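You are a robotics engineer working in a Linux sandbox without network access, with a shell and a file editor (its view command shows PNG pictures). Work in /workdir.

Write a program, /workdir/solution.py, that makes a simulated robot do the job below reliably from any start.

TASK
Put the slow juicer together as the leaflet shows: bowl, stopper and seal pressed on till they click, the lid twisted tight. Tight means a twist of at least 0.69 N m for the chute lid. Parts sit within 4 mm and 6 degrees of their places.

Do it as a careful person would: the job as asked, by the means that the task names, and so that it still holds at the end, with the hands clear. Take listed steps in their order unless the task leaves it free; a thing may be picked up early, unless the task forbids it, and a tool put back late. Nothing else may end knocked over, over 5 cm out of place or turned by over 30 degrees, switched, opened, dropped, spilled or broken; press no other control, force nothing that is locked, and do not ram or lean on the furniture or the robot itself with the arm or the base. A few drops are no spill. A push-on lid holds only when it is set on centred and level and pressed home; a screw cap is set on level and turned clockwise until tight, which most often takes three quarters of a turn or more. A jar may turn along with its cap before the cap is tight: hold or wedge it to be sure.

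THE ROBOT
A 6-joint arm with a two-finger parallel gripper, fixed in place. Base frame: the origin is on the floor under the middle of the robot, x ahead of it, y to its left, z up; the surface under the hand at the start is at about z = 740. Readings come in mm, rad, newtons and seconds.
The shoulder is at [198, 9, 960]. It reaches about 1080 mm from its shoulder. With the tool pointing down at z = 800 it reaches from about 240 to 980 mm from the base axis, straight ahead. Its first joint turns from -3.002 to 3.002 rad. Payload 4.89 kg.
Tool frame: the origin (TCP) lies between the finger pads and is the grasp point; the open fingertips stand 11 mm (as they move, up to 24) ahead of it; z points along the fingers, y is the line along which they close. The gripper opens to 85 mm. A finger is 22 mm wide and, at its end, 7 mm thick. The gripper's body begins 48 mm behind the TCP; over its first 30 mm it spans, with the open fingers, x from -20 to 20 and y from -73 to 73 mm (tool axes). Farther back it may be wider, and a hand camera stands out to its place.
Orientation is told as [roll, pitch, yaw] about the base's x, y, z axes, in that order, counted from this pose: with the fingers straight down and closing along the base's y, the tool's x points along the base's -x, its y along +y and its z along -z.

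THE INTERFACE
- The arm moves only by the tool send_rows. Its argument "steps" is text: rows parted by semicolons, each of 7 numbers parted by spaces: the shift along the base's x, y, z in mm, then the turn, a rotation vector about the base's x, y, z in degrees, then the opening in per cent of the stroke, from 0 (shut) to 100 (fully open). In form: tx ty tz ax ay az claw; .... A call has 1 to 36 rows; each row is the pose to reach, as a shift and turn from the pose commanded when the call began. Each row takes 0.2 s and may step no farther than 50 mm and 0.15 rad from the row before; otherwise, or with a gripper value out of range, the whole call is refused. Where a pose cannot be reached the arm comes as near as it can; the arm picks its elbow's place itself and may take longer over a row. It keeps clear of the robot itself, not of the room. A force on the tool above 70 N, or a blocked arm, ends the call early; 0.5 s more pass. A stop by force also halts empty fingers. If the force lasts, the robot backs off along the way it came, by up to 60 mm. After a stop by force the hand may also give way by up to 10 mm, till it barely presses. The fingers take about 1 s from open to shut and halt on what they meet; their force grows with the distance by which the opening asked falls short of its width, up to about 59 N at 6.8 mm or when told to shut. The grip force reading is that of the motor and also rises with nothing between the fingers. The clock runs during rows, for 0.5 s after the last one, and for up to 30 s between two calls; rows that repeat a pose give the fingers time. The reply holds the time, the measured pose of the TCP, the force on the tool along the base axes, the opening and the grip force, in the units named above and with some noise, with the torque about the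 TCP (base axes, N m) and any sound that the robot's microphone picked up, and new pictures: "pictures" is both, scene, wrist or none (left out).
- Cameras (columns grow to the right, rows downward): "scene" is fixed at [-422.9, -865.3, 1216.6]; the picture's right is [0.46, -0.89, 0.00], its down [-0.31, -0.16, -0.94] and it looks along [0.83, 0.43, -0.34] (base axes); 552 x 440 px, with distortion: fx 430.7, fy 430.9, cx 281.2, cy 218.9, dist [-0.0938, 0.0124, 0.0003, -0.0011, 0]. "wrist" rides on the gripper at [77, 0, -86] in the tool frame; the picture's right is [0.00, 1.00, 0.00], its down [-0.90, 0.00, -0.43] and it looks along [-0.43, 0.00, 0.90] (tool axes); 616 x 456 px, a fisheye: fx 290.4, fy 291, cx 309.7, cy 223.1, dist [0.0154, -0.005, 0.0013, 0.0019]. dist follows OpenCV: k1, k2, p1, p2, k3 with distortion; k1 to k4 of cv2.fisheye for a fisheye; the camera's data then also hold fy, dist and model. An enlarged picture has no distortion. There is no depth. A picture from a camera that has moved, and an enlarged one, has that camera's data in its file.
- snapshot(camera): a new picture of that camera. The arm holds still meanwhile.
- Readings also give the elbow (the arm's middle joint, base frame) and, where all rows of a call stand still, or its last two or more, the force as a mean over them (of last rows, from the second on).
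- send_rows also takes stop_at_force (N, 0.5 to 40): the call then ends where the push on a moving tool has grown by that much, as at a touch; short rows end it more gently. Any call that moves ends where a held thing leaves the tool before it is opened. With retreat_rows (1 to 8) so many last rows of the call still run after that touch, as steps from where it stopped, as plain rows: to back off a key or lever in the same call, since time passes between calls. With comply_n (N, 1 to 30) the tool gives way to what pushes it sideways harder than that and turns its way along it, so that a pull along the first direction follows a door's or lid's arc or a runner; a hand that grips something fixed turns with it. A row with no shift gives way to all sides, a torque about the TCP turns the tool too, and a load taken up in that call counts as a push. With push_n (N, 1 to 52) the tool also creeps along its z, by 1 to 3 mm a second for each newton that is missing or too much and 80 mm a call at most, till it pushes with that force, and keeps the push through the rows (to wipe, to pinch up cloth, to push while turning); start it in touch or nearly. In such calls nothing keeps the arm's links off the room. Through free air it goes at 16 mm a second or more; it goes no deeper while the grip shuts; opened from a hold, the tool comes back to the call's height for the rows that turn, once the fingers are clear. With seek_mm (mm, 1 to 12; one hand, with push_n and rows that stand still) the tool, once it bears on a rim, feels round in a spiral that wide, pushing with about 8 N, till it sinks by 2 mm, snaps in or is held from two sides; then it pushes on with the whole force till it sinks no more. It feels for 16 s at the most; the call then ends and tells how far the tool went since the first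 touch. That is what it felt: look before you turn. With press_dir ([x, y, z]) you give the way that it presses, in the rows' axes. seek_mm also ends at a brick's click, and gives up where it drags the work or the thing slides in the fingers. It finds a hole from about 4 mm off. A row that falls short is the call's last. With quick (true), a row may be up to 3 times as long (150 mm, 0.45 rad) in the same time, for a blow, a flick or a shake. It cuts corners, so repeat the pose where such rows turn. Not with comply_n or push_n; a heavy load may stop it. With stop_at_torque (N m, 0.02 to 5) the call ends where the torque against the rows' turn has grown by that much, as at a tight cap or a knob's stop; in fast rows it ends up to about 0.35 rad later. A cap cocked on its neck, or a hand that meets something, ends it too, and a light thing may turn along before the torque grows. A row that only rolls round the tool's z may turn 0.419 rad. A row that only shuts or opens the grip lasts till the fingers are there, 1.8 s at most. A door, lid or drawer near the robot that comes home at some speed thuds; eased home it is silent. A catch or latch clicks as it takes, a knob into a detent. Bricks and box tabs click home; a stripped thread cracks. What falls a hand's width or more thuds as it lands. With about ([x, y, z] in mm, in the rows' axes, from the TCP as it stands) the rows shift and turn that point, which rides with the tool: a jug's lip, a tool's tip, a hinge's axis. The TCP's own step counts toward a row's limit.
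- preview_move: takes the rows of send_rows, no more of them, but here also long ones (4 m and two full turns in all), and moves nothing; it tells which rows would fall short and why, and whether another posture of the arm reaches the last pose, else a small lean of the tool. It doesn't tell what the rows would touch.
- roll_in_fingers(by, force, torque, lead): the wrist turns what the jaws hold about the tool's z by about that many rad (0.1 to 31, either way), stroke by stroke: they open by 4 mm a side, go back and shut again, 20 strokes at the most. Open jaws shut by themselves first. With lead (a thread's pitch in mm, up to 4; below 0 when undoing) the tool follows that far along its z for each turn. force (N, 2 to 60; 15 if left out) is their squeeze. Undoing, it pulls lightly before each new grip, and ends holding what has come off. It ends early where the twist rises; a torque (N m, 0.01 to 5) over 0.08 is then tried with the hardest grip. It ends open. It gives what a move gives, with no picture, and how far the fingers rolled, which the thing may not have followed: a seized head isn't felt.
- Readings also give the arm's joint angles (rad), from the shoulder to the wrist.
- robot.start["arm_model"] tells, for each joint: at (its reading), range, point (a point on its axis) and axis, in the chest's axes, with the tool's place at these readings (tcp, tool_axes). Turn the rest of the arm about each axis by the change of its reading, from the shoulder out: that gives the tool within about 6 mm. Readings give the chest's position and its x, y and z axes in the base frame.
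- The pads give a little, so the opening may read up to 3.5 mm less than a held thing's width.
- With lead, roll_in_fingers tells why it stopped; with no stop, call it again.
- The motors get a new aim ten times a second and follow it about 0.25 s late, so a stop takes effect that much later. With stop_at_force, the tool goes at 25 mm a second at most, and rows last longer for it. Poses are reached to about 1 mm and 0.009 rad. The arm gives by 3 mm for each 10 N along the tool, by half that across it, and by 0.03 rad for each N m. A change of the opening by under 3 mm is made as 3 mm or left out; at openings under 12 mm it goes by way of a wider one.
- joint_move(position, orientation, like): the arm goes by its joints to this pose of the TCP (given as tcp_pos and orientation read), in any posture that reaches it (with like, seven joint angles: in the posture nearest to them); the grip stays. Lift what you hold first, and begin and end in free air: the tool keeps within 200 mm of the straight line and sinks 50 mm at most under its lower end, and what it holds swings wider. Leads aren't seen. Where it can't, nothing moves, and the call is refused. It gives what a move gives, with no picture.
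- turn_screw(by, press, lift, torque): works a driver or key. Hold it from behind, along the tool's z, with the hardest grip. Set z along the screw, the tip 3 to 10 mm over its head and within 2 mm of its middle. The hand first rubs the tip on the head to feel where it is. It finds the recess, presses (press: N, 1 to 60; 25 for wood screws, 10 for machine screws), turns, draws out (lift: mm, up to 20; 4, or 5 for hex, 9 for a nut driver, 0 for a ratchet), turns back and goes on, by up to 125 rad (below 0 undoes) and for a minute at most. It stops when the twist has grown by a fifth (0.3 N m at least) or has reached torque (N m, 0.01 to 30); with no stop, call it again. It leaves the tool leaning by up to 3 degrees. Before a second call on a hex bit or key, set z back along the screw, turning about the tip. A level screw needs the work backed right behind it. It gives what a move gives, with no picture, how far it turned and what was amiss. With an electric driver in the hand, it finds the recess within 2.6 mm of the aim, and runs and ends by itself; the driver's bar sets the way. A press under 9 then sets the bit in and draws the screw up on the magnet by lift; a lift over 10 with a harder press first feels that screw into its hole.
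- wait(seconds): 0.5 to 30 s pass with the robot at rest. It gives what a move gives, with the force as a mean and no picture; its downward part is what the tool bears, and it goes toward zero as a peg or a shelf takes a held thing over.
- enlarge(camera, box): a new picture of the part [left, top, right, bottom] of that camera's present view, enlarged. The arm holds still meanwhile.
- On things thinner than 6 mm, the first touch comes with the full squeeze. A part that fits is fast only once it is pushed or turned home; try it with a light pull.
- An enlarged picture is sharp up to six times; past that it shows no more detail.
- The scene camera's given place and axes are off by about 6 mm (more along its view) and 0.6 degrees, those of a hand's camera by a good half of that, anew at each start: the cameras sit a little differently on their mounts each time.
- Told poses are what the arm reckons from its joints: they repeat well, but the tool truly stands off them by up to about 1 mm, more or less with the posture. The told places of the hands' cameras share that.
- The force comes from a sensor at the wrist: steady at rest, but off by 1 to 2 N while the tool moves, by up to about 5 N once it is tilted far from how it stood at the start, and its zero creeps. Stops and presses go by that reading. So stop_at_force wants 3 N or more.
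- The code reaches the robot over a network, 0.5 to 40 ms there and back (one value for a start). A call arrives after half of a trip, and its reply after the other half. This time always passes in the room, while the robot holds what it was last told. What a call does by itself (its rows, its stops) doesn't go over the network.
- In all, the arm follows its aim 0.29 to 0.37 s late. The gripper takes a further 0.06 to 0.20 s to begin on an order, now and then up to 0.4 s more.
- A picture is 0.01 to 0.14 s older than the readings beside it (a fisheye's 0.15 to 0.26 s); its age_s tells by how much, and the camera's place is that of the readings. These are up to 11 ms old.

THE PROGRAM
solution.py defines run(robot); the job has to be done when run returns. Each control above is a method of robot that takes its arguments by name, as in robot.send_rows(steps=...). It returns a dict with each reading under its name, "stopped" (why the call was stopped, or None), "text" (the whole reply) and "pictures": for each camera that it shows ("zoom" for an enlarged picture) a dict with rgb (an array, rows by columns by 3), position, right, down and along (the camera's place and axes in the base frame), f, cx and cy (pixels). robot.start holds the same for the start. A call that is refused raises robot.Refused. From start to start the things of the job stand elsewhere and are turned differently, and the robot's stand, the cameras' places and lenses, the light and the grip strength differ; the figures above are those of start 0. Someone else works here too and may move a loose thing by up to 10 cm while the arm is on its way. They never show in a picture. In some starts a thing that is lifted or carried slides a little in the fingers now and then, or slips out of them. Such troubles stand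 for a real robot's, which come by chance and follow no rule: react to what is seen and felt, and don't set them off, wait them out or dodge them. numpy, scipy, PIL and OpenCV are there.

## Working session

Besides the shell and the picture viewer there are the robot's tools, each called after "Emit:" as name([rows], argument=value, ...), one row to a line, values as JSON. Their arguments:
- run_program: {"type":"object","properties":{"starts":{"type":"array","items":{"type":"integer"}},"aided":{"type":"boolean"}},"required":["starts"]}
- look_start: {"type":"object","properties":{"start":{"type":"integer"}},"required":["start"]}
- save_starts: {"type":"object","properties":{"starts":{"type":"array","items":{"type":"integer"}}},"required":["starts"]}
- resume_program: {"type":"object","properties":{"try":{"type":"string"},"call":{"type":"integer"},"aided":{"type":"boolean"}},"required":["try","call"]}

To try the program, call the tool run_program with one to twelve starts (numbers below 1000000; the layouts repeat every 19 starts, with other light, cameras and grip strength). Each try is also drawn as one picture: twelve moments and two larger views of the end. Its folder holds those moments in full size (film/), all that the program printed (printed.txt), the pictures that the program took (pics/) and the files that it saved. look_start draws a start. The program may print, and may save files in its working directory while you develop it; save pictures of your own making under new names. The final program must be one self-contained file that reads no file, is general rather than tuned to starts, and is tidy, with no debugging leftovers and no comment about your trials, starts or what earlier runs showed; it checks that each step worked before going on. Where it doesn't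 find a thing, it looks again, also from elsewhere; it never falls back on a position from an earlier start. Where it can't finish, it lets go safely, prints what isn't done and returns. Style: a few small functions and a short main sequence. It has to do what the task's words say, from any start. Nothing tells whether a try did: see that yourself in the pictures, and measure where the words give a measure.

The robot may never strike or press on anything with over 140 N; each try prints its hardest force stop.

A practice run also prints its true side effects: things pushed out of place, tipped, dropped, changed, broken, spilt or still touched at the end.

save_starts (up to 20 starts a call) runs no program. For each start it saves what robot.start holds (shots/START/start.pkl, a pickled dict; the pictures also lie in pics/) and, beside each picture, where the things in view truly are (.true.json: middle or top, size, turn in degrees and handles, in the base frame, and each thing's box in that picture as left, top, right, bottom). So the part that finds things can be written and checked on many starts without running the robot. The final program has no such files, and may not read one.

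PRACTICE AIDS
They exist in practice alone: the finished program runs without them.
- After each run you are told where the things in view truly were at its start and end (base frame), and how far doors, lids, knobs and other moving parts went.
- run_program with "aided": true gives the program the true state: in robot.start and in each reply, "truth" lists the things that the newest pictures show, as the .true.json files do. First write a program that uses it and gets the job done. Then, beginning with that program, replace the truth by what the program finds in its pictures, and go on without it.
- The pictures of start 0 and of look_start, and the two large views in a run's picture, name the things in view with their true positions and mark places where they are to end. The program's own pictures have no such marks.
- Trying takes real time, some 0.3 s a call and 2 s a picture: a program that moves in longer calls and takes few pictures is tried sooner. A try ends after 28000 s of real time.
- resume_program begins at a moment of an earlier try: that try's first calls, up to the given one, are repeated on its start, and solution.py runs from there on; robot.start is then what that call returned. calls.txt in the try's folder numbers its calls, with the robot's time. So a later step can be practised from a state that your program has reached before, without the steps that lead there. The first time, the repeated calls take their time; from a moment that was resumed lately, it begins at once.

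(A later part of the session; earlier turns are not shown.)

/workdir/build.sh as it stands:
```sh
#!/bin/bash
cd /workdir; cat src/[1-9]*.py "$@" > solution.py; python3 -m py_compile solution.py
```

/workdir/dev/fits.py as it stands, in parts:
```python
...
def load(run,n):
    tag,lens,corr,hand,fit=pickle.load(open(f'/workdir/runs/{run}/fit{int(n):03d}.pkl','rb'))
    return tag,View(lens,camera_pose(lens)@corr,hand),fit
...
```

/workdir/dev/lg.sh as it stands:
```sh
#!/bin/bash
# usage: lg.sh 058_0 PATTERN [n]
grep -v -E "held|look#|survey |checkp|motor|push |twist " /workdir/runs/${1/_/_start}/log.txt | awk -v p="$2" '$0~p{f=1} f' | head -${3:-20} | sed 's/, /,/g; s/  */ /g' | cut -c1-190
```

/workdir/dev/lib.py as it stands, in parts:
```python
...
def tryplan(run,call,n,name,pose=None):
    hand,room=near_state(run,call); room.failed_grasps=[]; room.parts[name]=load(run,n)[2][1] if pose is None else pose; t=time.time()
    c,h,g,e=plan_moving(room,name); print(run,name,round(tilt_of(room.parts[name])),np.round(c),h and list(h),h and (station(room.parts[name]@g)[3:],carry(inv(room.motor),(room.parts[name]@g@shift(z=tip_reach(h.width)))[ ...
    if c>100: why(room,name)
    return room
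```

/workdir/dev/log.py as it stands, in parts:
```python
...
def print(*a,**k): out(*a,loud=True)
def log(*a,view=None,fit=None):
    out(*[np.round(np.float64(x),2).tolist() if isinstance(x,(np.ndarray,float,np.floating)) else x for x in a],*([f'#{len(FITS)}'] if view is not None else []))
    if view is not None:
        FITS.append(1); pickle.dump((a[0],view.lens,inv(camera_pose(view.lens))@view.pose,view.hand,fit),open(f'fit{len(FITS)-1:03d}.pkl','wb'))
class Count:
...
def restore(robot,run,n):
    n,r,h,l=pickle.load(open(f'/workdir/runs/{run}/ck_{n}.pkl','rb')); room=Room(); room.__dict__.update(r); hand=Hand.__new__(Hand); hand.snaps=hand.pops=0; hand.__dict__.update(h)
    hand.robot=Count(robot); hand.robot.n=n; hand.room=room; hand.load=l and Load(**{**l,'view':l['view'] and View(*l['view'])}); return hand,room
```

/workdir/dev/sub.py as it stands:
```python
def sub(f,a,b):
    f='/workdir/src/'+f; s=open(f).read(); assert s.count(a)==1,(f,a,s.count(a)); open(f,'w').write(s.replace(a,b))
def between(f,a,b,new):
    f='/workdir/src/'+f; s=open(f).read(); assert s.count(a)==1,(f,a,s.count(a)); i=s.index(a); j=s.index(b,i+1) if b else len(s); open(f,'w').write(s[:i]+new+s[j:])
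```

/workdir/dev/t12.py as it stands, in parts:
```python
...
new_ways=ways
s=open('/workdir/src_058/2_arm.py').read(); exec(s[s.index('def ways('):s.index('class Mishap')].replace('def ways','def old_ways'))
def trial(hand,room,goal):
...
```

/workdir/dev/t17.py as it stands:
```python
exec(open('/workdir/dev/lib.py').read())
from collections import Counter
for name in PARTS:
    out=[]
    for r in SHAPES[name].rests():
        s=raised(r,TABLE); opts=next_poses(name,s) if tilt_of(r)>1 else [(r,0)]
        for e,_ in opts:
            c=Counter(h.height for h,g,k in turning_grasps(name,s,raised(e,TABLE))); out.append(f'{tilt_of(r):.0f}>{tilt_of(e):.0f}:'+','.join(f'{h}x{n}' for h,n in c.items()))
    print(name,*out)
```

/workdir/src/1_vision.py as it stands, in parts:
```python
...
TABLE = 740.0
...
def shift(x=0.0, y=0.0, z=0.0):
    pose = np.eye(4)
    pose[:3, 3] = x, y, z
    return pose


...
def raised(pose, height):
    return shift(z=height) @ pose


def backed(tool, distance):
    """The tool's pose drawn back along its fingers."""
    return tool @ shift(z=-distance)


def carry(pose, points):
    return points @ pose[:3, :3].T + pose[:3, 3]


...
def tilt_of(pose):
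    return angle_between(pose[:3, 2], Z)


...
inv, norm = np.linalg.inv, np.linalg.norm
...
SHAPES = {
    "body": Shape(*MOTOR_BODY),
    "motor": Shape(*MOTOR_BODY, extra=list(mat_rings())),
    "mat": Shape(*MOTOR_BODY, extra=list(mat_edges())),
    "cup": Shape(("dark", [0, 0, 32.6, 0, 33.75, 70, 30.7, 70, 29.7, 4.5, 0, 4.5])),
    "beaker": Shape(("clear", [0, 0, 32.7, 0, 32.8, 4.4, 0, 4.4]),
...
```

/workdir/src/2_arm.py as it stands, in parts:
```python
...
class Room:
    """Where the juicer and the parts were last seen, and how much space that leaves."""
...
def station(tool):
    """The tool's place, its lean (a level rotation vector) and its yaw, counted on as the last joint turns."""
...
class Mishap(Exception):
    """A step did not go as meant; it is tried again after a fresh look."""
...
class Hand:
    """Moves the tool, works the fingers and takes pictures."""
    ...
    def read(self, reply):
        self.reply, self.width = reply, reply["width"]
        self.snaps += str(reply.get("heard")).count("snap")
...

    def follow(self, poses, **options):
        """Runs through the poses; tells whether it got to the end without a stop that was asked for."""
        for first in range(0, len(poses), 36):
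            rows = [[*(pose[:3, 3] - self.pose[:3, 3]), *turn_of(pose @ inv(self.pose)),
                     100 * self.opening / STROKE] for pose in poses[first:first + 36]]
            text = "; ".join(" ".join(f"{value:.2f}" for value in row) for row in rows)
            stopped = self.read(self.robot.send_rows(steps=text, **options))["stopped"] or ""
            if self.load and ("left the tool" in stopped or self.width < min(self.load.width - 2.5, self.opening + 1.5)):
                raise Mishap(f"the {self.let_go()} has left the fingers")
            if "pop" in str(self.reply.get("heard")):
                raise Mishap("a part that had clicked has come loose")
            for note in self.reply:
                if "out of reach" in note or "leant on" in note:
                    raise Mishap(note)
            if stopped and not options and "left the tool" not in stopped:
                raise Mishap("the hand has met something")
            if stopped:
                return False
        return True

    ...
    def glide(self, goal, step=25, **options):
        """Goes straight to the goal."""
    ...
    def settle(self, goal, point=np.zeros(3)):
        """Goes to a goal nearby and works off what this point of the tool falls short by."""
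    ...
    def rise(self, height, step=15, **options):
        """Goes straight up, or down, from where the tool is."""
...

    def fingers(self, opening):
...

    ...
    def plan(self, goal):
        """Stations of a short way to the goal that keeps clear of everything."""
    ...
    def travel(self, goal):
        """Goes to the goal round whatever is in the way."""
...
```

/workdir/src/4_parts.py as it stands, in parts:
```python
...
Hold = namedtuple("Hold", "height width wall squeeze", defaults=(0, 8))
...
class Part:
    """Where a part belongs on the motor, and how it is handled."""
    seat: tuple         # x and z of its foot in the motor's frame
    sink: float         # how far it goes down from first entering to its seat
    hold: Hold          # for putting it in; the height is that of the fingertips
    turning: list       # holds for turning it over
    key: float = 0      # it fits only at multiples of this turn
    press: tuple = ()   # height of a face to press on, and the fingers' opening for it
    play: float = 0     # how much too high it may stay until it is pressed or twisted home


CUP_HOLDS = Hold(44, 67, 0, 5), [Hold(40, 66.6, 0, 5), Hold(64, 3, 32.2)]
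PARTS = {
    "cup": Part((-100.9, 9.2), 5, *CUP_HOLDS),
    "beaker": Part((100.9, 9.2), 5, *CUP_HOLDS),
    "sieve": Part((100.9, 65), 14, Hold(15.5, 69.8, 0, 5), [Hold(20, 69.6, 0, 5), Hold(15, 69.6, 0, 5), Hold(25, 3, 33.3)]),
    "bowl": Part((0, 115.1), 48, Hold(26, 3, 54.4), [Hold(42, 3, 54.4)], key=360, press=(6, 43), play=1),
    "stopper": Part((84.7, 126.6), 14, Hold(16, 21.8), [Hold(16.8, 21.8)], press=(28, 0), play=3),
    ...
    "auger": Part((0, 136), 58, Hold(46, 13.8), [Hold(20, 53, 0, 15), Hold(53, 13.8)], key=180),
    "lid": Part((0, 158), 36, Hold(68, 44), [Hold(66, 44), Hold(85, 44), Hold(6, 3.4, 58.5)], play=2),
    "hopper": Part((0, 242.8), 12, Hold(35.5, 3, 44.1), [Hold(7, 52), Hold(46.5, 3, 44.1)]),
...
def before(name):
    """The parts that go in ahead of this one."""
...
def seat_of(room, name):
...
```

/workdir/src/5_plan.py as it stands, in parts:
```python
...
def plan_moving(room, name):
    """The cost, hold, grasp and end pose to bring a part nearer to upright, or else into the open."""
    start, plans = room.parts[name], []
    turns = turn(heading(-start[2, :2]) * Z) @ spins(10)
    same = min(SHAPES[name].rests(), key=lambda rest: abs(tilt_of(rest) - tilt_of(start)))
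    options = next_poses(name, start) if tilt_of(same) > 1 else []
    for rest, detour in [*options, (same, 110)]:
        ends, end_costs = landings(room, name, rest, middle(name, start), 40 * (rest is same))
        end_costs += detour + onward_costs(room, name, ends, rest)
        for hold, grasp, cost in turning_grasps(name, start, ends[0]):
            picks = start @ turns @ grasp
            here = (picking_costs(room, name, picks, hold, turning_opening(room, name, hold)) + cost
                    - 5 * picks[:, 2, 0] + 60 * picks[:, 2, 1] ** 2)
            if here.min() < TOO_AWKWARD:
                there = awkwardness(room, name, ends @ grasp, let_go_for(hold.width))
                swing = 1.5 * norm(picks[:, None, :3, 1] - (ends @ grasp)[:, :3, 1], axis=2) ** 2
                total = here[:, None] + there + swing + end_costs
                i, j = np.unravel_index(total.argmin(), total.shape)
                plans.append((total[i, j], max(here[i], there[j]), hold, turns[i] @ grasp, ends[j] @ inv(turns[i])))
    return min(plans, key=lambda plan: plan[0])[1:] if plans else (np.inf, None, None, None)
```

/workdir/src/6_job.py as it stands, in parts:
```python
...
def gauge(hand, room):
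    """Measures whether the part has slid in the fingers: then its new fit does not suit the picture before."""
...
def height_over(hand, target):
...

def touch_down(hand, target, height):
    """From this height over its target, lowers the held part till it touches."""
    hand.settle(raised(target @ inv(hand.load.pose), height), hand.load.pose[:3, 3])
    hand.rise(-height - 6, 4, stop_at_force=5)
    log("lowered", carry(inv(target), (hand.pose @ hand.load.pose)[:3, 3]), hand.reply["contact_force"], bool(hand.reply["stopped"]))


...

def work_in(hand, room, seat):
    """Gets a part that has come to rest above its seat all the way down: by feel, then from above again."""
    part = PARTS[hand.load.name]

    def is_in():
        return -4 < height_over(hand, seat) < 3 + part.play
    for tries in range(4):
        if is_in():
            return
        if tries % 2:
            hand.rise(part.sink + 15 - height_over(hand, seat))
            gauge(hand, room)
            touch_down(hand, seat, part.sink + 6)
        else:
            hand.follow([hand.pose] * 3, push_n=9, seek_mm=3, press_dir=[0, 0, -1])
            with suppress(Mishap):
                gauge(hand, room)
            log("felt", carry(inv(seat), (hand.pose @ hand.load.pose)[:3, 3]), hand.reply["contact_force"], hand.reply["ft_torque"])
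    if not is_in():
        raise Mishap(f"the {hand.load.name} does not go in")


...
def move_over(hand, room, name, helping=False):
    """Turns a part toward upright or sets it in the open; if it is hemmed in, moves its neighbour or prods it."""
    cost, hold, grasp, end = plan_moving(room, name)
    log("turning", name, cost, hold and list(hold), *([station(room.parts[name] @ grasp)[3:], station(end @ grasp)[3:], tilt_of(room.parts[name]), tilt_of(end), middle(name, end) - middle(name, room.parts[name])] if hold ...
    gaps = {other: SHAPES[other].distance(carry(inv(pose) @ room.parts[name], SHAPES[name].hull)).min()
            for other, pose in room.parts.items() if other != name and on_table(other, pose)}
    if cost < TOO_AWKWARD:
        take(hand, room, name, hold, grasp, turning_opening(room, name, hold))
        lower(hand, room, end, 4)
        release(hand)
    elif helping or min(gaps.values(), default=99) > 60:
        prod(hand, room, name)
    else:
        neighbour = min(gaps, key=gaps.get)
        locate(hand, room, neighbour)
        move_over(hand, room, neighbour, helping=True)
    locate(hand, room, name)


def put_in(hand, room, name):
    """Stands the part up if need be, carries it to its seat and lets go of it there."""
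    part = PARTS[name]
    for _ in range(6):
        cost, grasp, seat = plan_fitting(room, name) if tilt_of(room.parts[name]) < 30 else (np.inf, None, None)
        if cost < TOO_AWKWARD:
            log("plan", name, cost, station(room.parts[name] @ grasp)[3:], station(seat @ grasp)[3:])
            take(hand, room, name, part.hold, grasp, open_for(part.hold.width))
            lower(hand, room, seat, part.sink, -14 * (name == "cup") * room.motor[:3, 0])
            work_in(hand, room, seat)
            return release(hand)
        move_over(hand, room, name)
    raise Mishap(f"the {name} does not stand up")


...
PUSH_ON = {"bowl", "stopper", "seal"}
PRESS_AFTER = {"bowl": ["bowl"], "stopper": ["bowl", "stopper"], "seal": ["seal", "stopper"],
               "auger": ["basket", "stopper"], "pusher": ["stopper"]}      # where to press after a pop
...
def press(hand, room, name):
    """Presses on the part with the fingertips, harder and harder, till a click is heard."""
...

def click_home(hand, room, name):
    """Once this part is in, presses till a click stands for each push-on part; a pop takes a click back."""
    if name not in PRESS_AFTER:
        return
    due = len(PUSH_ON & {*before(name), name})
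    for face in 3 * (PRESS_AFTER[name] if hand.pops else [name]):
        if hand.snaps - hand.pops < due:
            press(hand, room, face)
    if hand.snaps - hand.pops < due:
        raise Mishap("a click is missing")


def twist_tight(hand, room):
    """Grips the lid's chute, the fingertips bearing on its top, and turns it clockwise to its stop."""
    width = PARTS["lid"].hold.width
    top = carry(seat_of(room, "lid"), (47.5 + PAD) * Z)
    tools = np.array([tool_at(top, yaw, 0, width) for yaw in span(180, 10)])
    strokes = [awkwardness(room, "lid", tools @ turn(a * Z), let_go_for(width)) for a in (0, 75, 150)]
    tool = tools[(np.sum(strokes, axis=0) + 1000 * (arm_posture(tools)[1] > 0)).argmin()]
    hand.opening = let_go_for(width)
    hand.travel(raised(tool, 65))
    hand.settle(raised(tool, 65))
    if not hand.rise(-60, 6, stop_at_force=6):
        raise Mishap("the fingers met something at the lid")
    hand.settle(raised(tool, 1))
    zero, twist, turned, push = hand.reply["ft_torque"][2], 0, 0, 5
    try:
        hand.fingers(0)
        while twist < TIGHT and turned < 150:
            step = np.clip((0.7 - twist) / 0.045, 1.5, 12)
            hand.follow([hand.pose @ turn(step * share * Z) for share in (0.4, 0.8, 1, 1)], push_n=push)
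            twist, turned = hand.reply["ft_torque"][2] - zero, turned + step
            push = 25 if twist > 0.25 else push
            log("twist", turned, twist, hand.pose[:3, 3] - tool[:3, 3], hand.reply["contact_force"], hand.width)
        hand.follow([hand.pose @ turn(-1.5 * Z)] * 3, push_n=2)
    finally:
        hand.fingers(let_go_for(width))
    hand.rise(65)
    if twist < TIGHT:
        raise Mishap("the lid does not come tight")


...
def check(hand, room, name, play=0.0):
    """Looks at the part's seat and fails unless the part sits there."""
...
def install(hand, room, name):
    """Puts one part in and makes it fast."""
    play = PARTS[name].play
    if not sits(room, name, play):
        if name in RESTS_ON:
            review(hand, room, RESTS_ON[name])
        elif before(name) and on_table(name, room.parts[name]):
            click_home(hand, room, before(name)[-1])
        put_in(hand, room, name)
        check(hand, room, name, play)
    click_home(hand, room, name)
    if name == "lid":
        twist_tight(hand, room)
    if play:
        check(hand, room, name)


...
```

Emit:
run_program(starts=[1,13,35,190,200,201,204,209])

```text
start 1: the program ran to its end; ended at 2355 s after 672 calls; force stops 0; side effects: none; picture: runs/065_start1/film.png
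truly, at the start (base frame, mm): 
truly, at the end (base frame, mm): 
DROP bowl [-156, -20, 185]
bowl: -
bowl: the bowl does not stand up
bowl: the bowl does not stand up
bowl: the bowl does not stand up
bowl: the bowl does not stand up
bowl: the bowl does not stand up
bowl: the bowl does not stand up
bowl: the bowl does not stand up
bowl: the bowl does not stand up
bowl: the bowl does not stand up
Stopped, as the bowl could not be put in. Not done: bowl, stopper, seal, frame, basket, auger, lid, hopper, pusher.

start 13: the program ran to its end; ended at 1361 s after 576 calls; force stops 0; side effects: none; picture: runs/065_start13/film.png
truly, at the start (base frame, mm): 
truly, at the end (base frame, mm): juice beaker middle [537.0, -581.0, 784.0], turned -107.0 degrees; pulp cup middle [678.0, -438.0, 784.0], turned 123.0 degrees; froth sieve middle [536.0, -582.0, 819.0], turned 130.0 degrees; wiper frame middle [609.0, -510.0, 892.0], turned -39.0 degrees; strainer basket middle [608.0, -509.0, 899.0], turned -28.0 degrees; auger middle [609.0, -509.0, 906.0], turned -134.0 degrees; hopper middle [608.0, -509.0, 1005.0], turned 90.0 degrees; pusher middle [609.0, -509.0, 994.0], turned -44.0 degrees; juicer bowl middle [607.0, -510.0, 881.0], turned -135.0 degrees; spout stopper middle [548.0, -569.0, 881.0], turned 171.0 degrees; shaft seal middle [608.0, -509.0, 869.0], turned 101.0 degrees; chute lid middle [608.0, -509.0, 946.0], turned -82.0 degrees; juicer motor middle [608.0, -509.0, 821.0], turned -135.0 degrees
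DROP lid [-243, 224, 39]
lid: -
DROP beaker [100, 0, 29]
beaker: -
DROP stopper [58, -145, 40]
stopper: -
DROP seal [-10, -105, 193]
seal: -
DROP auger [-61, -67, 225]
auger: -
The juicer is put together.

start 35: the program ran to its end; ended at 1346 s after 444 calls; force stops 0; side effects: none; picture: runs/065_start35/film.png
truly, at the start (base frame, mm): 
truly, at the end (base frame, mm): juice beaker middle [502.0, -616.0, 784.0], turned -172.0 degrees; pulp cup middle [644.0, -474.0, 784.0], turned 124.0 degrees; froth sieve middle [502.0, -616.0, 819.0], turned -161.0 degrees; wiper frame middle [573.0, -545.0, 892.0], turned -61.0 degrees; strainer basket middle [573.0, -545.0, 899.0], turned 36.0 degrees; hopper middle [722.0, -608.0, 762.0], turned 136.0 degrees; pusher middle [600.0, -693.0, 785.0], turned -21.0 degrees; juicer bowl middle [572.0, -545.0, 881.0], turned -135.0 degrees; spout stopper middle [513.0, -605.0, 881.0], turned 124.0 degrees; chute lid middle [782.0, -481.0, 803.0], turned 58.0 degrees; scrap tray middle [255.0, -898.0, 752.0], turned -135.0 degrees; filter lid middle [138.0, -1015.0, 929.0], turned -135.0 degrees; grit sieve middle [138.0, -1015.0, 906.0], turned -135.0 degrees; water filter middle [127.0, -1004.0, 826.0], turned -135.0 degrees; juicer motor middle [573.0, -544.0, 821.0], turned -135.0 degrees; leaflet middle [747.0, -844.0, 873.0], turned -134.0 degrees
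DROP lid [-230, 46, 99]
lid: -
DROP beaker [211, -145, 33]
beaker: -
DROP sieve [101, 1, 105]
sieve: -
DROP stopper [41, -159, 41]
stopper: -
DROP seal [0, 0, 178]
seal: -
CRASH SystemError('dev time limit')

start 190: the program ran to its end; ended at 1947 s after 664 calls; force stops 0; side effects: none; picture: runs/065_start190/film.png
truly, at the start (base frame, mm): 
truly, at the end (base frame, mm): juice beaker middle [326.0, -579.0, 784.0], turned -5.0 degrees; pulp cup middle [467.0, -438.0, 784.0], turned -171.0 degrees; froth sieve middle [327.0, -579.0, 819.0], turned -160.0 degrees; wiper frame middle [396.0, -510.0, 892.0], turned -77.0 degrees; strainer basket middle [396.0, -510.0, 899.0], turned -135.0 degrees; auger middle [396.0, -510.0, 906.0], turned 45.0 degrees; hopper middle [396.0, -510.0, 1005.0], turned 11.0 degrees; pusher middle [239.0, -761.0, 763.0], turned -24.0 degrees; juicer bowl middle [396.0, -511.0, 881.0], turned -135.0 degrees; spout stopper middle [336.0, -570.0, 881.0], turned -158.0 degrees; chute lid middle [396.0, -510.0, 946.0], turned -85.0 degrees; scrap tray middle [78.0, -863.0, 752.0], turned -135.0 degrees; juicer motor middle [396.0, -510.0, 821.0], turned -135.0 degrees; leaflet middle [565.0, -820.0, 873.0], turned -135.0 degrees; grit sieve middle [-39.0, -979.0, 906.0], turned -135.0 degrees; filter lid middle [-39.0, -979.0, 929.0], turned -135.0 degrees
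beaker: the beaker is not between the fingers
DROP frame [100, 6, 204]
frame: -
DROP lid [-161, 131, 144]
lid: -
hopper: the hopper is not where it was
DROP pusher [74, 74, 226]
pusher: -
CRASH SystemError('dev time limit')

start 200: the program ran to its end; ended at 2028 s after 646 calls; force stops 0; side effects: sj pusher on the floor; picture: runs/065_start200/film.png
truly, at the start (base frame, mm): 
truly, at the end (base frame, mm): juice beaker middle [395.0, -510.0, 784.0], turned 130.0 degrees; froth sieve middle [394.0, -511.0, 819.0], turned -142.0 degrees; wiper frame middle [466.0, -439.0, 892.0], turned -107.0 degrees; strainer basket middle [466.0, -439.0, 899.0], turned -46.0 degrees; auger middle [466.0, -439.0, 906.0], turned 45.0 degrees; hopper middle [467.0, -439.0, 1005.0], turned -42.0 degrees; juicer bowl middle [466.0, -439.0, 881.0], turned -135.0 degrees; spout stopper middle [406.0, -498.0, 881.0], turned 162.0 degrees; chute lid middle [467.0, -439.0, 946.0], turned 31.0 degrees; juicer motor middle [467.0, -439.0, 821.0], turned -135.0 degrees; leaflet middle [635.0, -745.0, 873.0], turned -136.0 degrees; scrap tray middle [148.0, -792.0, 752.0], turned -135.0 degrees
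cup: the cup is not between the fingers
DROP stopper [0, -153, 60]
stopper: -
DROP frame [224, 0, 153]
frame: -
auger: the auger does not go in
DROP pusher [129, -74, 316]
pusher: -
pusher: the pusher is not where it was
CRASH SystemError('dev time limit')

start 201: the program ran to its end; ended at 1263 s after 582 calls; force stops 0; side effects: none; picture: runs/065_start201/film.png
truly, at the start (base frame, mm): 
truly, at the end (base frame, mm): juice beaker middle [466.0, -440.0, 784.0], turned -16.0 degrees; pulp cup middle [607.0, -296.0, 784.0], turned 104.0 degrees; froth sieve middle [465.0, -440.0, 819.0], turned 148.0 degrees; wiper frame middle [538.0, -369.0, 892.0], turned -112.0 degrees; strainer basket middle [536.0, -368.0, 899.0], turned 147.0 degrees; auger middle [537.0, -368.0, 906.0], turned -135.0 degrees; hopper middle [537.0, -368.0, 1005.0], turned -71.0 degrees; pusher middle [537.0, -367.0, 994.0], turned 159.0 degrees; juicer bowl middle [537.0, -369.0, 881.0], turned -135.0 degrees; spout stopper middle [477.0, -428.0, 881.0], turned -111.0 degrees; shaft seal middle [537.0, -368.0, 869.0], turned 135.0 degrees; chute lid middle [537.0, -368.0, 946.0], turned -27.0 degrees; juicer motor middle [537.0, -368.0, 821.0], turned -135.0 degrees
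DROP cup [-198, -129, 31]
cup: -
stopper: a part that had clicked has come loose
seal: the seal has left the fingers
DROP basket [11, 3, 205]
basket: -
DROP auger [-5, -90, 202]
auger: -
lid: a part that had clicked has come loose
DROP pusher [0, -1, 324]
pusher: -
The juicer is put together.

start 204: the program ran to its end; ended at 1771 s after 759 calls; force stops 0; side effects: none; picture: runs/065_start204/film.png
truly, at the start (base frame, mm): 
truly, at the end (base frame, mm): juice beaker middle [396.0, -580.0, 784.0], turned -37.0 degrees; pulp cup middle [539.0, -438.0, 784.0], turned 101.0 degrees; froth sieve middle [395.0, -581.0, 819.0], turned 124.0 degrees; wiper frame middle [468.0, -510.0, 892.0], turned -39.0 degrees; strainer basket middle [467.0, -510.0, 899.0], turned 18.0 degrees; auger middle [467.0, -509.0, 906.0], turned 165.0 degrees; hopper middle [467.0, -509.0, 1005.0], turned 135.0 degrees; pusher middle [466.0, -510.0, 994.0], turned 174.0 degrees; juicer bowl middle [466.0, -510.0, 881.0], turned -135.0 degrees; spout stopper middle [406.0, -569.0, 881.0], turned -179.0 degrees; chute lid middle [467.0, -509.0, 946.0], turned 43.0 degrees; juicer motor middle [467.0, -509.0, 821.0], turned -135.0 degrees
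beaker: the beaker has left the fingers
beaker: the beaker has left the fingers
beaker: the beaker has left the fingers
DROP lid [-77, 88, 224]
lid: -
lid: a part that had clicked has come loose
hopper: the hopper is not where it was
DROP pusher [233, 21, 208]
pusher: -
The juicer is put together.

start 209: the program ran to its end; ended at 2388 s after 715 calls; force stops 0; side effects: none; picture: runs/065_start209/film.png
truly, at the start (base frame, mm): 
truly, at the end (base frame, mm): 
DROP bowl [-134, 19, 158]
bowl: -
bowl: the lid is not where it was
bowl: the bowl does not stand up
bowl: the bowl does not stand up
bowl: the bowl does not stand up
bowl: the bowl does not stand up
bowl: the bowl does not stand up
bowl: the bowl does not stand up
bowl: the bowl does not stand up
bowl: the bowl does not stand up
Stopped, as the bowl could not be put in. Not done: bowl, stopper, seal, frame, basket, auger, lid, hopper, pusher.
```

```bash
cd /workdir; for a in "065_1 DROP.bowl 16" "065_209 DROP.bowl 22" "065_35 DROP.seal 16" "065_190 DROP.pusher 22"; do dev/lg.sh $a | grep -v -E " see | gauge |Traceback|File" | cut -c1-140; echo; done
```

```text
 117 246.4 DROP bowl [-156,-20,185]
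 119 248.9 bowl: -
 125 264.4 look bowl tumbled_fits [0.14,0.14,0.13] [-107.65,-9.07,63.16] 129.66 #28
 127 298.1 wide bowl 0.66 [-332.48,21.74,25.55] #30
 131 310.7 look bowl table_fits [0.63,0.62,0.59] [-332.04,21.75,25.55] 180.0 #31
 131 310.7 turning bowl inf None
 131 310.7 prod bowl -11.38 [15.0,-15.0,10.0] [-331.91,22.48,51.1] [-280.0,-10.0,0.0]
 136 338.4 prodded [-283.93,-6.97,71.51] None
 141 346.8 look bowl table_fits [0.68,0.67,0.64] [-308.63,9.09,25.55] 180.0 #33
 141 346.8 turning bowl inf None
 141 346.8 prod bowl -19.67 [-15.0,0.0,10.0] [-308.54,9.82,51.1] [-280.0,-50.0,0.0]
 145 374.0 prodded [-279.13,-52.11,51.2] None
 150 384.4 look bowl table_fits [0.69,0.66,0.65] [-307.9,7.66,25.55] 180.0 #35
 150 384.4 turning bowl inf None
 150 384.4 prod bowl -19.66 [-15.0,0.0,10.0] [-307.8,8.4,51.1] [-280.0,-50.0,0.0]
 154 411.3 prodded [-279.09,-52.74,51.3] None

 114 242.8 DROP bowl [-134,19,158]
 116 245.5 bowl: -
 123 262.1 look bowl tumbled_fits [0.18,0.16,0.14] [-103.28,-26.46,25.55] 180.0 #28
 125 298.5 wide bowl 0.65 [-257.62,78.38,25.55] #30
 129 312.9 look bowl table_fits [0.6,0.59,0.58] [-258.41,78.93,25.55] 180.0 #31
 129 312.9 turning bowl inf None
 133 329.2 look lid table_fits [0.64,0.64,0.61] [-250.42,213.44,48.5] 0.0 #33
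 133 329.2 turning lid 0.12 [66,44,0,8] [0.0,0.0,-40.78] [0.0,0.0,-40.0] 0.0 0.0 [-165.37,235.48,0.0]
 144 358.5 gripped lid 0.66 [-0.18,-0.24,0.0] [-0.0,0.0,-0.0] 43.6 40.2 #37
 153 374.4 lowered [0.46,0.09,-0.7] [0.4,0.3,1.0] True
 160 390.4 look lid table_fits [0.66,0.65,0.62] [-299.81,-70.17,48.5] 0.0 #40
 164 409.3 look bowl table_fits [0.56,0.53,0.51] [-258.57,79.42,25.55] 180.0 #42
 164 409.3 turning bowl inf None
 168 426.0 look lid table_fits [0.64,0.64,0.6] [-299.95,-70.17,48.5] 0.0 #44
 168 426.0 turning lid 0.03 [66,44,0,8] [0.0,0.0,-39.25] [0.0,0.0,-40.0] 0.0 0.0 [-42.27,42.34,0.0]
 170 445.0 bowl: the lid is not where it was
 176 458.1 look bowl table_fits [0.59,0.59,0.56] [-258.43,78.98,25.55] 180.0 #47

 315 752.4 DROP seal [0,0,178]
 317 755.2 seal: -
 323 766.4 look seal seat_fits [0.54,0.54,0.16] [0.16,0.07,129.34] 0.9 #91
 330 779.8 ! send_rows {'heard': 'snap'} [572.9,-543.4,887.8]
 335 789.0 look seal seat_fits [0.51,0.5,0.15] [0.22,0.37,127.91] 1.13 #93
 335 789.0 plan frame 1.8 [-0.0,-0.0,-74.92] [-0.0,-0.0,-59.91]
 349 808.0 gripped frame 0.87 [0.79,0.93,0.0] [0.0,0.0,-0.0] 4.8 33.0 #97
 358 824.2 lowered [0.3,0.66,0.31] [0.3,-0.7,2.2] True
 364 835.1 look frame seat_fits [0.81,0.8,0.39] [0.42,0.64,151.6] 0.3 #100
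 364 835.1 plan basket 5.12 [-0.0,-0.0,-89.89] [-0.0,-0.0,-59.91]

 649 1856.5 DROP pusher [74,74,226]
 650 1857.7 ! send_rows {'heard': 'thud'} [399.1,-616.3,1065.2]
 651 1859.2 pusher: -
 655 1870.3 tight 10.67 561 [365.1,-642.1,889.2] [471.93,-614.61,910.91]
 658 1899.3 look pusher tumbled_fits [0.21,0.19,0.18] [78.36,44.07,43.75] 180.0 #194
 660 1935.7 wide pusher 0.37 [250.39,58.54,43.75] #196
 664 1946.8 look pusher tumbled_fits [0.46,0.46,0.44] [287.81,67.44,22.5] 83.55 #197
 664 1946.8 CRASH SystemError('dev time limit')
 try: _run(Count(robot))
 ~~~~^^^^^^^^^^^^^^
 persist(install,hand,room,name)
 ~~~~~~~^^^^^^^^^^^^^^^^^^^^^^^^^^^
 return step(hand,room,name)
 review(hand,room,RESTS_ON[name])
 ~~~~~~^^^^^^^^^^^^^^^^^^^^^^^^^^^^
 locate(hand,room,name)
```

```bash
cd /workdir; for r in 065_start201 065_start204; do grep -B7 -A1 "had clicked" runs/$r/log.txt | grep -v -E "held|look#|checkp" | sed 's/, /,/g; s/  */ /g' | cut -c1-170; echo; done; grep -B14 "does not go in" runs/065_start200/log.txt | grep -v -E "held|look#|checkp" | sed 's/, /,/g; s/  */ /g' | cut -c1-150; dev/lg.sh 065_35 "plan basket" 30 | grep -E "look|wide|: " | cut -c1-130
```

```text
 220 447.9 gripped stopper 0.55 [0.09,-0.18,0.0] [1.02,-0.46,-1.42] 20.7 49.3 #55
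 222 449.7 gauge stopper 0.55 0.61 0.61 [-0.64,0.07,0.78] [-0.07,-0.32,-0.0] 20.7 #56
 225 459.6 gauge stopper 0.61 0.43 0.49 [0.53,-0.05,-0.54] [-0.18,-0.19,-0.0] 21.3 #57
 227 463.4 ! send_rows stopped in row 10: the force on the tool changed by as much as was ask {'heard': 'pop'} [477.9,-428.4,908.3]
 227 463.4 stopper: a part that had clicked has come loose
--
 428 906.4 gripped lid 0.52 [-0.04,0.26,0.0] [-0.0,0.0,-0.0] 43.1 49.2 #113
 430 908.2 gauge lid 0.52 0.52 0.53 [0.0,-0.0,0.0] [-0.0,-0.0,-0.0] 43.1 #114
 432 915.6 gauge lid 0.52 0.52 0.5 [0.0,0.0,0.0] [-0.0,-0.0,-0.0] 43.1 #115
 435 921.6 ! send_rows stopped in row 15: the force on the tool changed by as much as was ask {'heard': 'pop'} [533.8,-364.3,992.1]
 435 921.6 lid: a part that had clicked has come loose

 533 1220.0 gripped lid 0.6 [0.32,0.0,0.0] [0.0,0.0,0.0] 44.0 46.9 #144
 535 1222.4 gauge lid 0.6 0.6 0.58 [-0.0,0.0,0.0] [0.0,0.0,-0.0] 44.0 #145
 537 1228.1 gauge lid 0.6 0.48 0.54 [0.05,-0.48,1.28] [0.33,0.13,-0.0] 44.0 #146
 540 1234.0 ! send_rows stopped in row 15: the force on the tool changed by as much as was ask {'heard': 'pop'} [466.7,-508.3,991.8]
 540 1234.0 lid: a part that had clicked has come loose

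 393 915.3 gauge auger 0.52 0.26 0.52 [0.03,0.26,-1.27] [-0.23,0.08,5.29] 14.0 #110
 393 915.3 felt [-0.73,-0.96,15.47] [-0.6,-0.8,-0.9] [0.04,-0.07,0.0]
 395 918.0 gauge auger 0.52 0.52 0.48 [0.0,-0.0,-0.0] [0.0,0.0,-0.0] 14.0 #111
 397 924.3 lowered [-0.38,-0.32,20.67] [0.1,0.4,0.3] True
 398 941.6 ! send_rows {'the tool went since the first touch': [1.6,-0.8,-0.4]} [468.8,-440.2,965.1]
 399 941.6 gauge auger 0.52 0.42 0.5 [0.78,-0.29,-0.92] [0.27,0.49,0.14] 14.0 #112
 399 941.6 felt [-0.66,-0.37,21.43] [-5.8,4.7,8.3] [0.36,0.38,0.01]
 401 944.0 gauge auger 0.5 0.5 0.48 [-0.0,-0.0,0.0] [0.0,-0.0,0.0] 14.0 #113
 403 949.6 lowered [-0.49,-0.83,21.47] [-2.2,2.0,0.6] True
 403 949.6 auger: the auger does not go in
 386 878.9 look basket seat_fits [0.87,0.85,0.41] [0.12,0.5,158.1] 0.39 #107
 390 890.8 look lid tumbled_fits [0.33,0.3,0.28] [-192.12,103.71,64.43] 13.4 #109
 394 926.9 look lid tumbled_fits [0.32,0.31,0.28] [-192.37,100.26,67.55] 8.24 #111
 396 961.1 wide lid 0.27 [-192.85,101.85,48.5] #113
 396 961.1 wide lid 0.13 [-178.28,91.27,59.95] #114
 398 975.0 wide lid 0.14 [150.94,-183.58,59.95] #115
 398 975.0 wide lid 0.14 [170.53,-185.74,59.95] #116
 400 986.8 wide lid 0.22 [345.99,1.24,45.09] #117
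 400 986.8 wide lid 0.19 [345.82,18.59,45.09] #118
 402 998.8 wide lid 0.27 [-190.58,111.52,45.09] #119
 402 998.8 wide lid 0.23 [-193.46,103.97,48.5] #120
 404 1011.3 wide lid 0.28 [-192.68,102.44,48.5] #121
 404 1011.3 wide lid 0.15 [-161.02,253.76,59.95] #122
 406 1023.6 wide lid 0.21 [-217.09,47.72,59.95] #123
 406 1023.6 wide lid 0.2 [-218.03,48.31,59.95] #124
 408 1035.4 wide lid 0.12 [153.76,-200.66,59.95] #125
 408 1035.4 wide lid 0.11 [156.93,-200.96,59.95] #126
 412 1050.9 look lid tumbled_fits [0.31,0.3,0.3] [-2.64,6.39,159.86] 18.59 #127
 416 1087.5 look lid tumbled_fits [0.29,0.27,0.18] [3.67,2.54,168.82] 0.28 #129
 420 1125.0 look lid tumbled_fits [0.27,0.26,0.26] [-190.51,103.24,66.04] 14.53 #131
 424 1161.1 look lid tumbled_fits [0.29,0.29,0.24] [-193.77,100.75,65.43] 8.92 #133
 428 1197.3 look lid tumbled_fits [0.33,0.32,0.3] [-192.93,102.42,64.57] 11.6 #135
```

```bash
cd /workdir; sed -n '431,436p' runs/065_start201/calls.txt | tr '\n' ';'; ls runs/065_start201/ck_* | sed 's/.*ck_//' | sort -n | tr '\n' ' '; grep -E "^ *(41[0-9]|42[0-9]) " runs/065_start201/log.txt | grep -E "plan|checkp" | cut -c1-120; cat > dev/e4.py <<'E'
def run(robot):
    r=Count(robot); room=Room(); 
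    hand=Hand.__new__(Hand); hand.robot=r; hand.room=room; hand.snaps=hand.pops=0; hand.load=None; hand.read(robot.start); hand.opening=36
    print(hand.pose[:3,3])
    try:
        hand.glide(shift(z=996.5-hand.pose[2,3])@hand.pose,4,stop_at_force=5); print(hand.pose[:3,3],hand.reply['contact_force'])
        for i in range(12):
            with suppress(Mishap): hand.follow([raised(hand.pose,-1.2)]*3)
            print(hand.reply['tcp_pos'],hand.reply['contact_force'],hand.reply['ft_torque'],hand.reply.get('heard'))
            if hand.reply['contact_force'][2]>35 or hand.pops: break
        hand.glide(raised(hand.pose,8),2); print(hand.reply['contact_force'],hand.reply.get('heard'))
    except Exception as e: print(repr(e))
E
./build.sh dev/log.py dev/e4.py
```

```text
431 915.6 s send_rows;432 915.6 s enlarge;433 917.0 s send_rows;434 918.1 s send_rows;435 921.6 s send_rows;436 923.6 s send_rows;27.pkl 43.pkl 72.pkl 97.pkl 122.pkl 162.pkl 227.pkl 281.pkl 294.pkl 337.pkl 358.pkl 372.pkl 378.pkl 393.pkl 420.pkl 435.pkl 508.pkl 532.pkl 549.pkl 559.pkl  420  887.7 == checkpoint auger 420
 420  887.7 plan lid 13.05 [-7.82, -13.96, -29.24] [-11.28, -11.35, -44.83]
```

Emit:
resume_program(try="065_start201", call=434)

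```text
start 201: the program ran to its end; ended at 927 s after 5 calls; force stops 0; side effects: sj lid is still touched; picture: runs/066_start201/film.png
truly, at the start (base frame, mm): 
truly, at the end (base frame, mm): juice beaker middle [466.0, -440.0, 784.0], turned -16.0 degrees; pulp cup middle [607.0, -296.0, 784.0], turned 104.0 degrees; froth sieve middle [465.0, -440.0, 819.0], turned 148.0 degrees; wiper frame middle [537.0, -369.0, 893.0], turned -111.0 degrees; strainer basket middle [537.0, -368.0, 900.0], turned 148.0 degrees; auger middle [537.0, -368.0, 907.0], turned -135.0 degrees; hopper middle [652.0, -459.0, 762.0], turned -113.0 degrees; pusher middle [545.0, -570.0, 785.0], turned 154.0 degrees; juicer bowl middle [536.0, -368.0, 882.0], turned -135.0 degrees; spout stopper middle [477.0, -428.0, 883.0], turned -111.0 degrees; chute lid middle [537.0, -368.0, 957.0], turned 65.0 degrees; juicer motor middle [537.0, -368.0, 821.0], turned -135.0 degrees; leaflet middle [706.0, -678.0, 873.0], turned -135.0 degrees
[ 532.7 -363.9 1032.1]
[ 533.1 -364.4  996.5] [0.5, -0.3, -0.7]
[533.3, -364.4, 995.3] [0.4, -0.7, -0.8] [0.08, 0.02, 0.02] None
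[533.3, -364.4, 993.9] [0.5, -0.5, -0.6] [0.08, 0.07, 0.01] None
[533.2, -364.1, 992.3] [-0.2, 0.4, -1.4] [0.1, -0.01, 0.01] pop
[0.3, -0.3, -1.8] None
```

```bash
cd /workdir; cat > dev/e4.py <<'E'
def run(robot):
    hand,room=restore(robot,'065_start201',435); hand.pops=0; hand.load=None; hand.read(robot.start); hand.opening=36
    try:
        hand.glide(shift(z=995-hand.pose[2,3])@hand.pose,4,stop_at_force=5); print(hand.pose[:3,3],hand.reply['contact_force'])
        hand.fingers(58); print(hand.reply.get('heard')); hand.glide(backed(hand.pose,70),15)
        room.parts['lid']=seat_of(room,'lid'); check(hand,room,'lid',2); print(inv(room.motor)[:3]@room.parts['lid'][:,3],tilt_of(room.parts['lid']))
        twist_tight(hand,room); print('ok',hand.pops)
    except Exception as e: print(repr(e))
E
./build.sh dev/log.py dev/e4.py; grep -h "lowered" runs/0{54,55,58,64,65}_*/log.txt >/dev/null; for f in runs/0{54,55,58,64,65}_*/log.txt; do awk '/gripped lid/{g=1} /gripped (hopper|auger|cup|bowl|stopper|seal|frame|basket|beaker|sieve)/{g=0} /plan lid/{p=1} /turning/{p=0} g&&p&&/lowered/{print $6}' $f; done | tr -d ']' | sort -n | tr '\n' ' '
```

```text
1.9 1.9 1.94 2.09 2.1 2.1 2.1 2.1 2.1 2.1 2.14 2.16 2.19 2.2 2.2 2.2 2.2 2.29 2.3 2.3 2.3 2.4 2.4 2.4 2.4 2.48 3.06 
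```

Emit:
resume_program(try="065_start201", call=434)

```text
start 201: the program ran to its end; ended at 979 s after 32 calls; force stops 0; side effects: none; picture: runs/067_start201/film.png
truly, at the start (base frame, mm): 
truly, at the end (base frame, mm): juice beaker middle [466.0, -440.0, 784.0], turned -16.0 degrees; pulp cup middle [607.0, -296.0, 784.0], turned 104.0 degrees; froth sieve middle [465.0, -440.0, 819.0], turned 148.0 degrees; wiper frame middle [537.0, -369.0, 892.0], turned -111.0 degrees; strainer basket middle [536.0, -368.0, 899.0], turned 148.0 degrees; auger middle [537.0, -368.0, 906.0], turned -135.0 degrees; hopper middle [652.0, -459.0, 762.0], turned -113.0 degrees; pusher middle [545.0, -570.0, 785.0], turned 154.0 degrees; juicer bowl middle [537.0, -369.0, 881.0], turned -135.0 degrees; spout stopper middle [477.0, -428.0, 881.0], turned -111.0 degrees; chute lid middle [537.0, -368.0, 946.0], turned -26.0 degrees; juicer motor middle [537.0, -368.0, 821.0], turned -135.0 degrees; leaflet middle [706.0, -678.0, 873.0], turned -135.0 degrees
[ 533.2 -364.4  994.7] [0.4, -0.3, -0.6]
None
[  0.17677712  -0.25051327 160.28830898] 0.15443534004779505
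ok 0
```

```bash
cd /workdir; cat > /tmp/ed.py <<'E'
exec(open('/workdir/dev/sub.py').read())
sub('2_arm.py','''            if "pop" in str(self.reply.get("heard")):
                raise Mishap("a part that had clicked has come loose")
''','')
sub('4_parts.py','''twisted home

''','''twisted home
    stop: float = -6    # the height over its seat to which it is lowered, unless it touches before

''')
sub('4_parts.py','Hold(6, 3.4, 58.5)], play=2)','Hold(6, 3.4, 58.5)], play=3, stop=4.5)')
sub('4_parts.py','[Hold(42, 3, 54.4)], key','[Hold(42, 3, 54.4), Hold(1, 42, 35, 12)], key')
sub('6_job.py','''def touch_down(hand, target, height):
    """From this height over its target, lowers the held part till it touches."""''','''def touch_down(hand, target, height):
    """From this height over its target, lowers the held part till it touches or is low enough to be let go."""''')
sub('6_job.py','hand.rise(-height - 6, 4, stop_at_force=5)','hand.rise(PARTS[hand.load.name].stop * (target[2, 3] > TABLE + 100 or -1) - height, 4, stop_at_force=5)') if 0 else None
between('6_job.py','def touch_down(','def work_in(','''def touch_down(hand, target, height, stop):
    """Lowers the held part from this height over its target down to `stop`, or till it touches."""
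    hand.settle(raised(target @ inv(hand.load.pose), height), hand.load.pose[:3, 3])
    hand.rise(stop - height_over(hand, target), 4, stop_at_force=5)
    log("lowered", carry(inv(target), (hand.pose @ hand.load.pose)[:3, 3]), hand.reply["contact_force"], bool(hand.reply["stopped"]))


def lower(hand, room, target, sink, stop, aside=np.zeros(3)):
    """Carries the held part over its target, measures it in the fingers and lowers it."""
    hand.travel(shift(*aside) @ raised(target @ inv(hand.load.pose), sink + 15))
    gauge(hand, room)
    touch_down(hand, target, sink + 6, stop)


''')
sub('6_job.py','touch_down(hand, seat, part.sink + 6)','touch_down(hand, seat, part.sink + 6, part.stop)')
sub('6_job.py','lower(hand, room, end, 4)','lower(hand, room, end, 4, -6)')
sub('6_job.py','lower(hand, room, seat, part.sink, -14','lower(hand, room, seat, part.sink, part.stop, -14')
between('6_job.py','def click_home(','def twist_tight(','''def click_missing(hand, name):
    """Whether fewer clicks stand than there are push-on parts up to this one; a pop takes a click back."""
    return hand.snaps - hand.pops < len(PUSH_ON & {*before(name), name})


def click_home(hand, room, name):
    """Once this part is in, presses till every push-on part so far has clicked."""
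    if name not in PRESS_AFTER:
        return
    for face in 3 * (PRESS_AFTER[name] if hand.pops else [name]):
        if click_missing(hand, name):
            press(hand, room, face)
    if click_missing(hand, name):
        raise Mishap("a click is missing")


''')
sub('6_job.py','''    if name == "lid":
        twist_tight''','''    if name == "lid":
        if click_missing(hand, name):
            move_over(hand, room, name)
            raise Mishap("a part under the lid has come loose")
        twist_tight''')
sub('5_plan.py','''                    - 5 * picks[:, 2, 0] + 60 * picks[:, 2, 1] ** 2)
''','''                    - 5 * picks[:, 2, 0] + 60 * picks[:, 2, 1] ** 2)
            if name == "bowl":
                here += 150 * (np.abs(picks[:, :3, 1] @ start[:3, 0]) > 0.75)
''')
sub('5_plan.py','''    return min(plans, key=lambda plan: plan[0])[1:] if plans else (np.inf, None, None, None)
''','''    if not plans:
        return np.inf, None, None, None
    _, cost, hold, grasp, end = min(plans, key=lambda plan: plan[0])
    return cost, hold, grasp, raised(end, max(0, TABLE - carry(end, SHAPES[name].hull)[:, 2].min()))
''')
E
python3 /tmp/ed.py; python3 dev/t17.py | grep bowl; python3 - <<'E'
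exec(open('/workdir/dev/lib.py').read())
for run,call,n in ('065_start1',131,31),('065_start209',129,31):
    room=tryplan(run,call,n,'bowl'); c,h,g,e=plan_moving(room,'bowl'); print(e[:3,0],e[2,3],carry(e,SHAPES['bowl'].hull)[:,2].min(),station(e@g)[3:])
E
python3 dev/mf.py 065_35:109 110 135 136 size=330 cols=4
```

```text
bowl 0>0:42x44 91>0:42x16 180>91:1x20 180>68:1x8 180>68:1x8
065_start1 bowl 180 12.0 [1, 42, 35, 12] (array([ 43.87,   8.17, -79.45]), array([-307.92,   -4.97,   41.56]), array([-0.83,  0.56,  0.  ]), 91) 5 s
[0.31 0.35 0.89] 829.7929350114111 740.0 [-28.68 -34.18 -40.  ]
065_start209 bowl 180 15.0 [1, 42, 35, 12] (array([  15.26,  -41.93, -160.01]), array([-280.85,   50.77,   41.56]), array([0.42, 0.91, 0.  ]), 91) 5 s
[ 0.44  0.27 -0.86] 824.4060883455404 740.0 [-38.64 -22.31 -60.  ]
```

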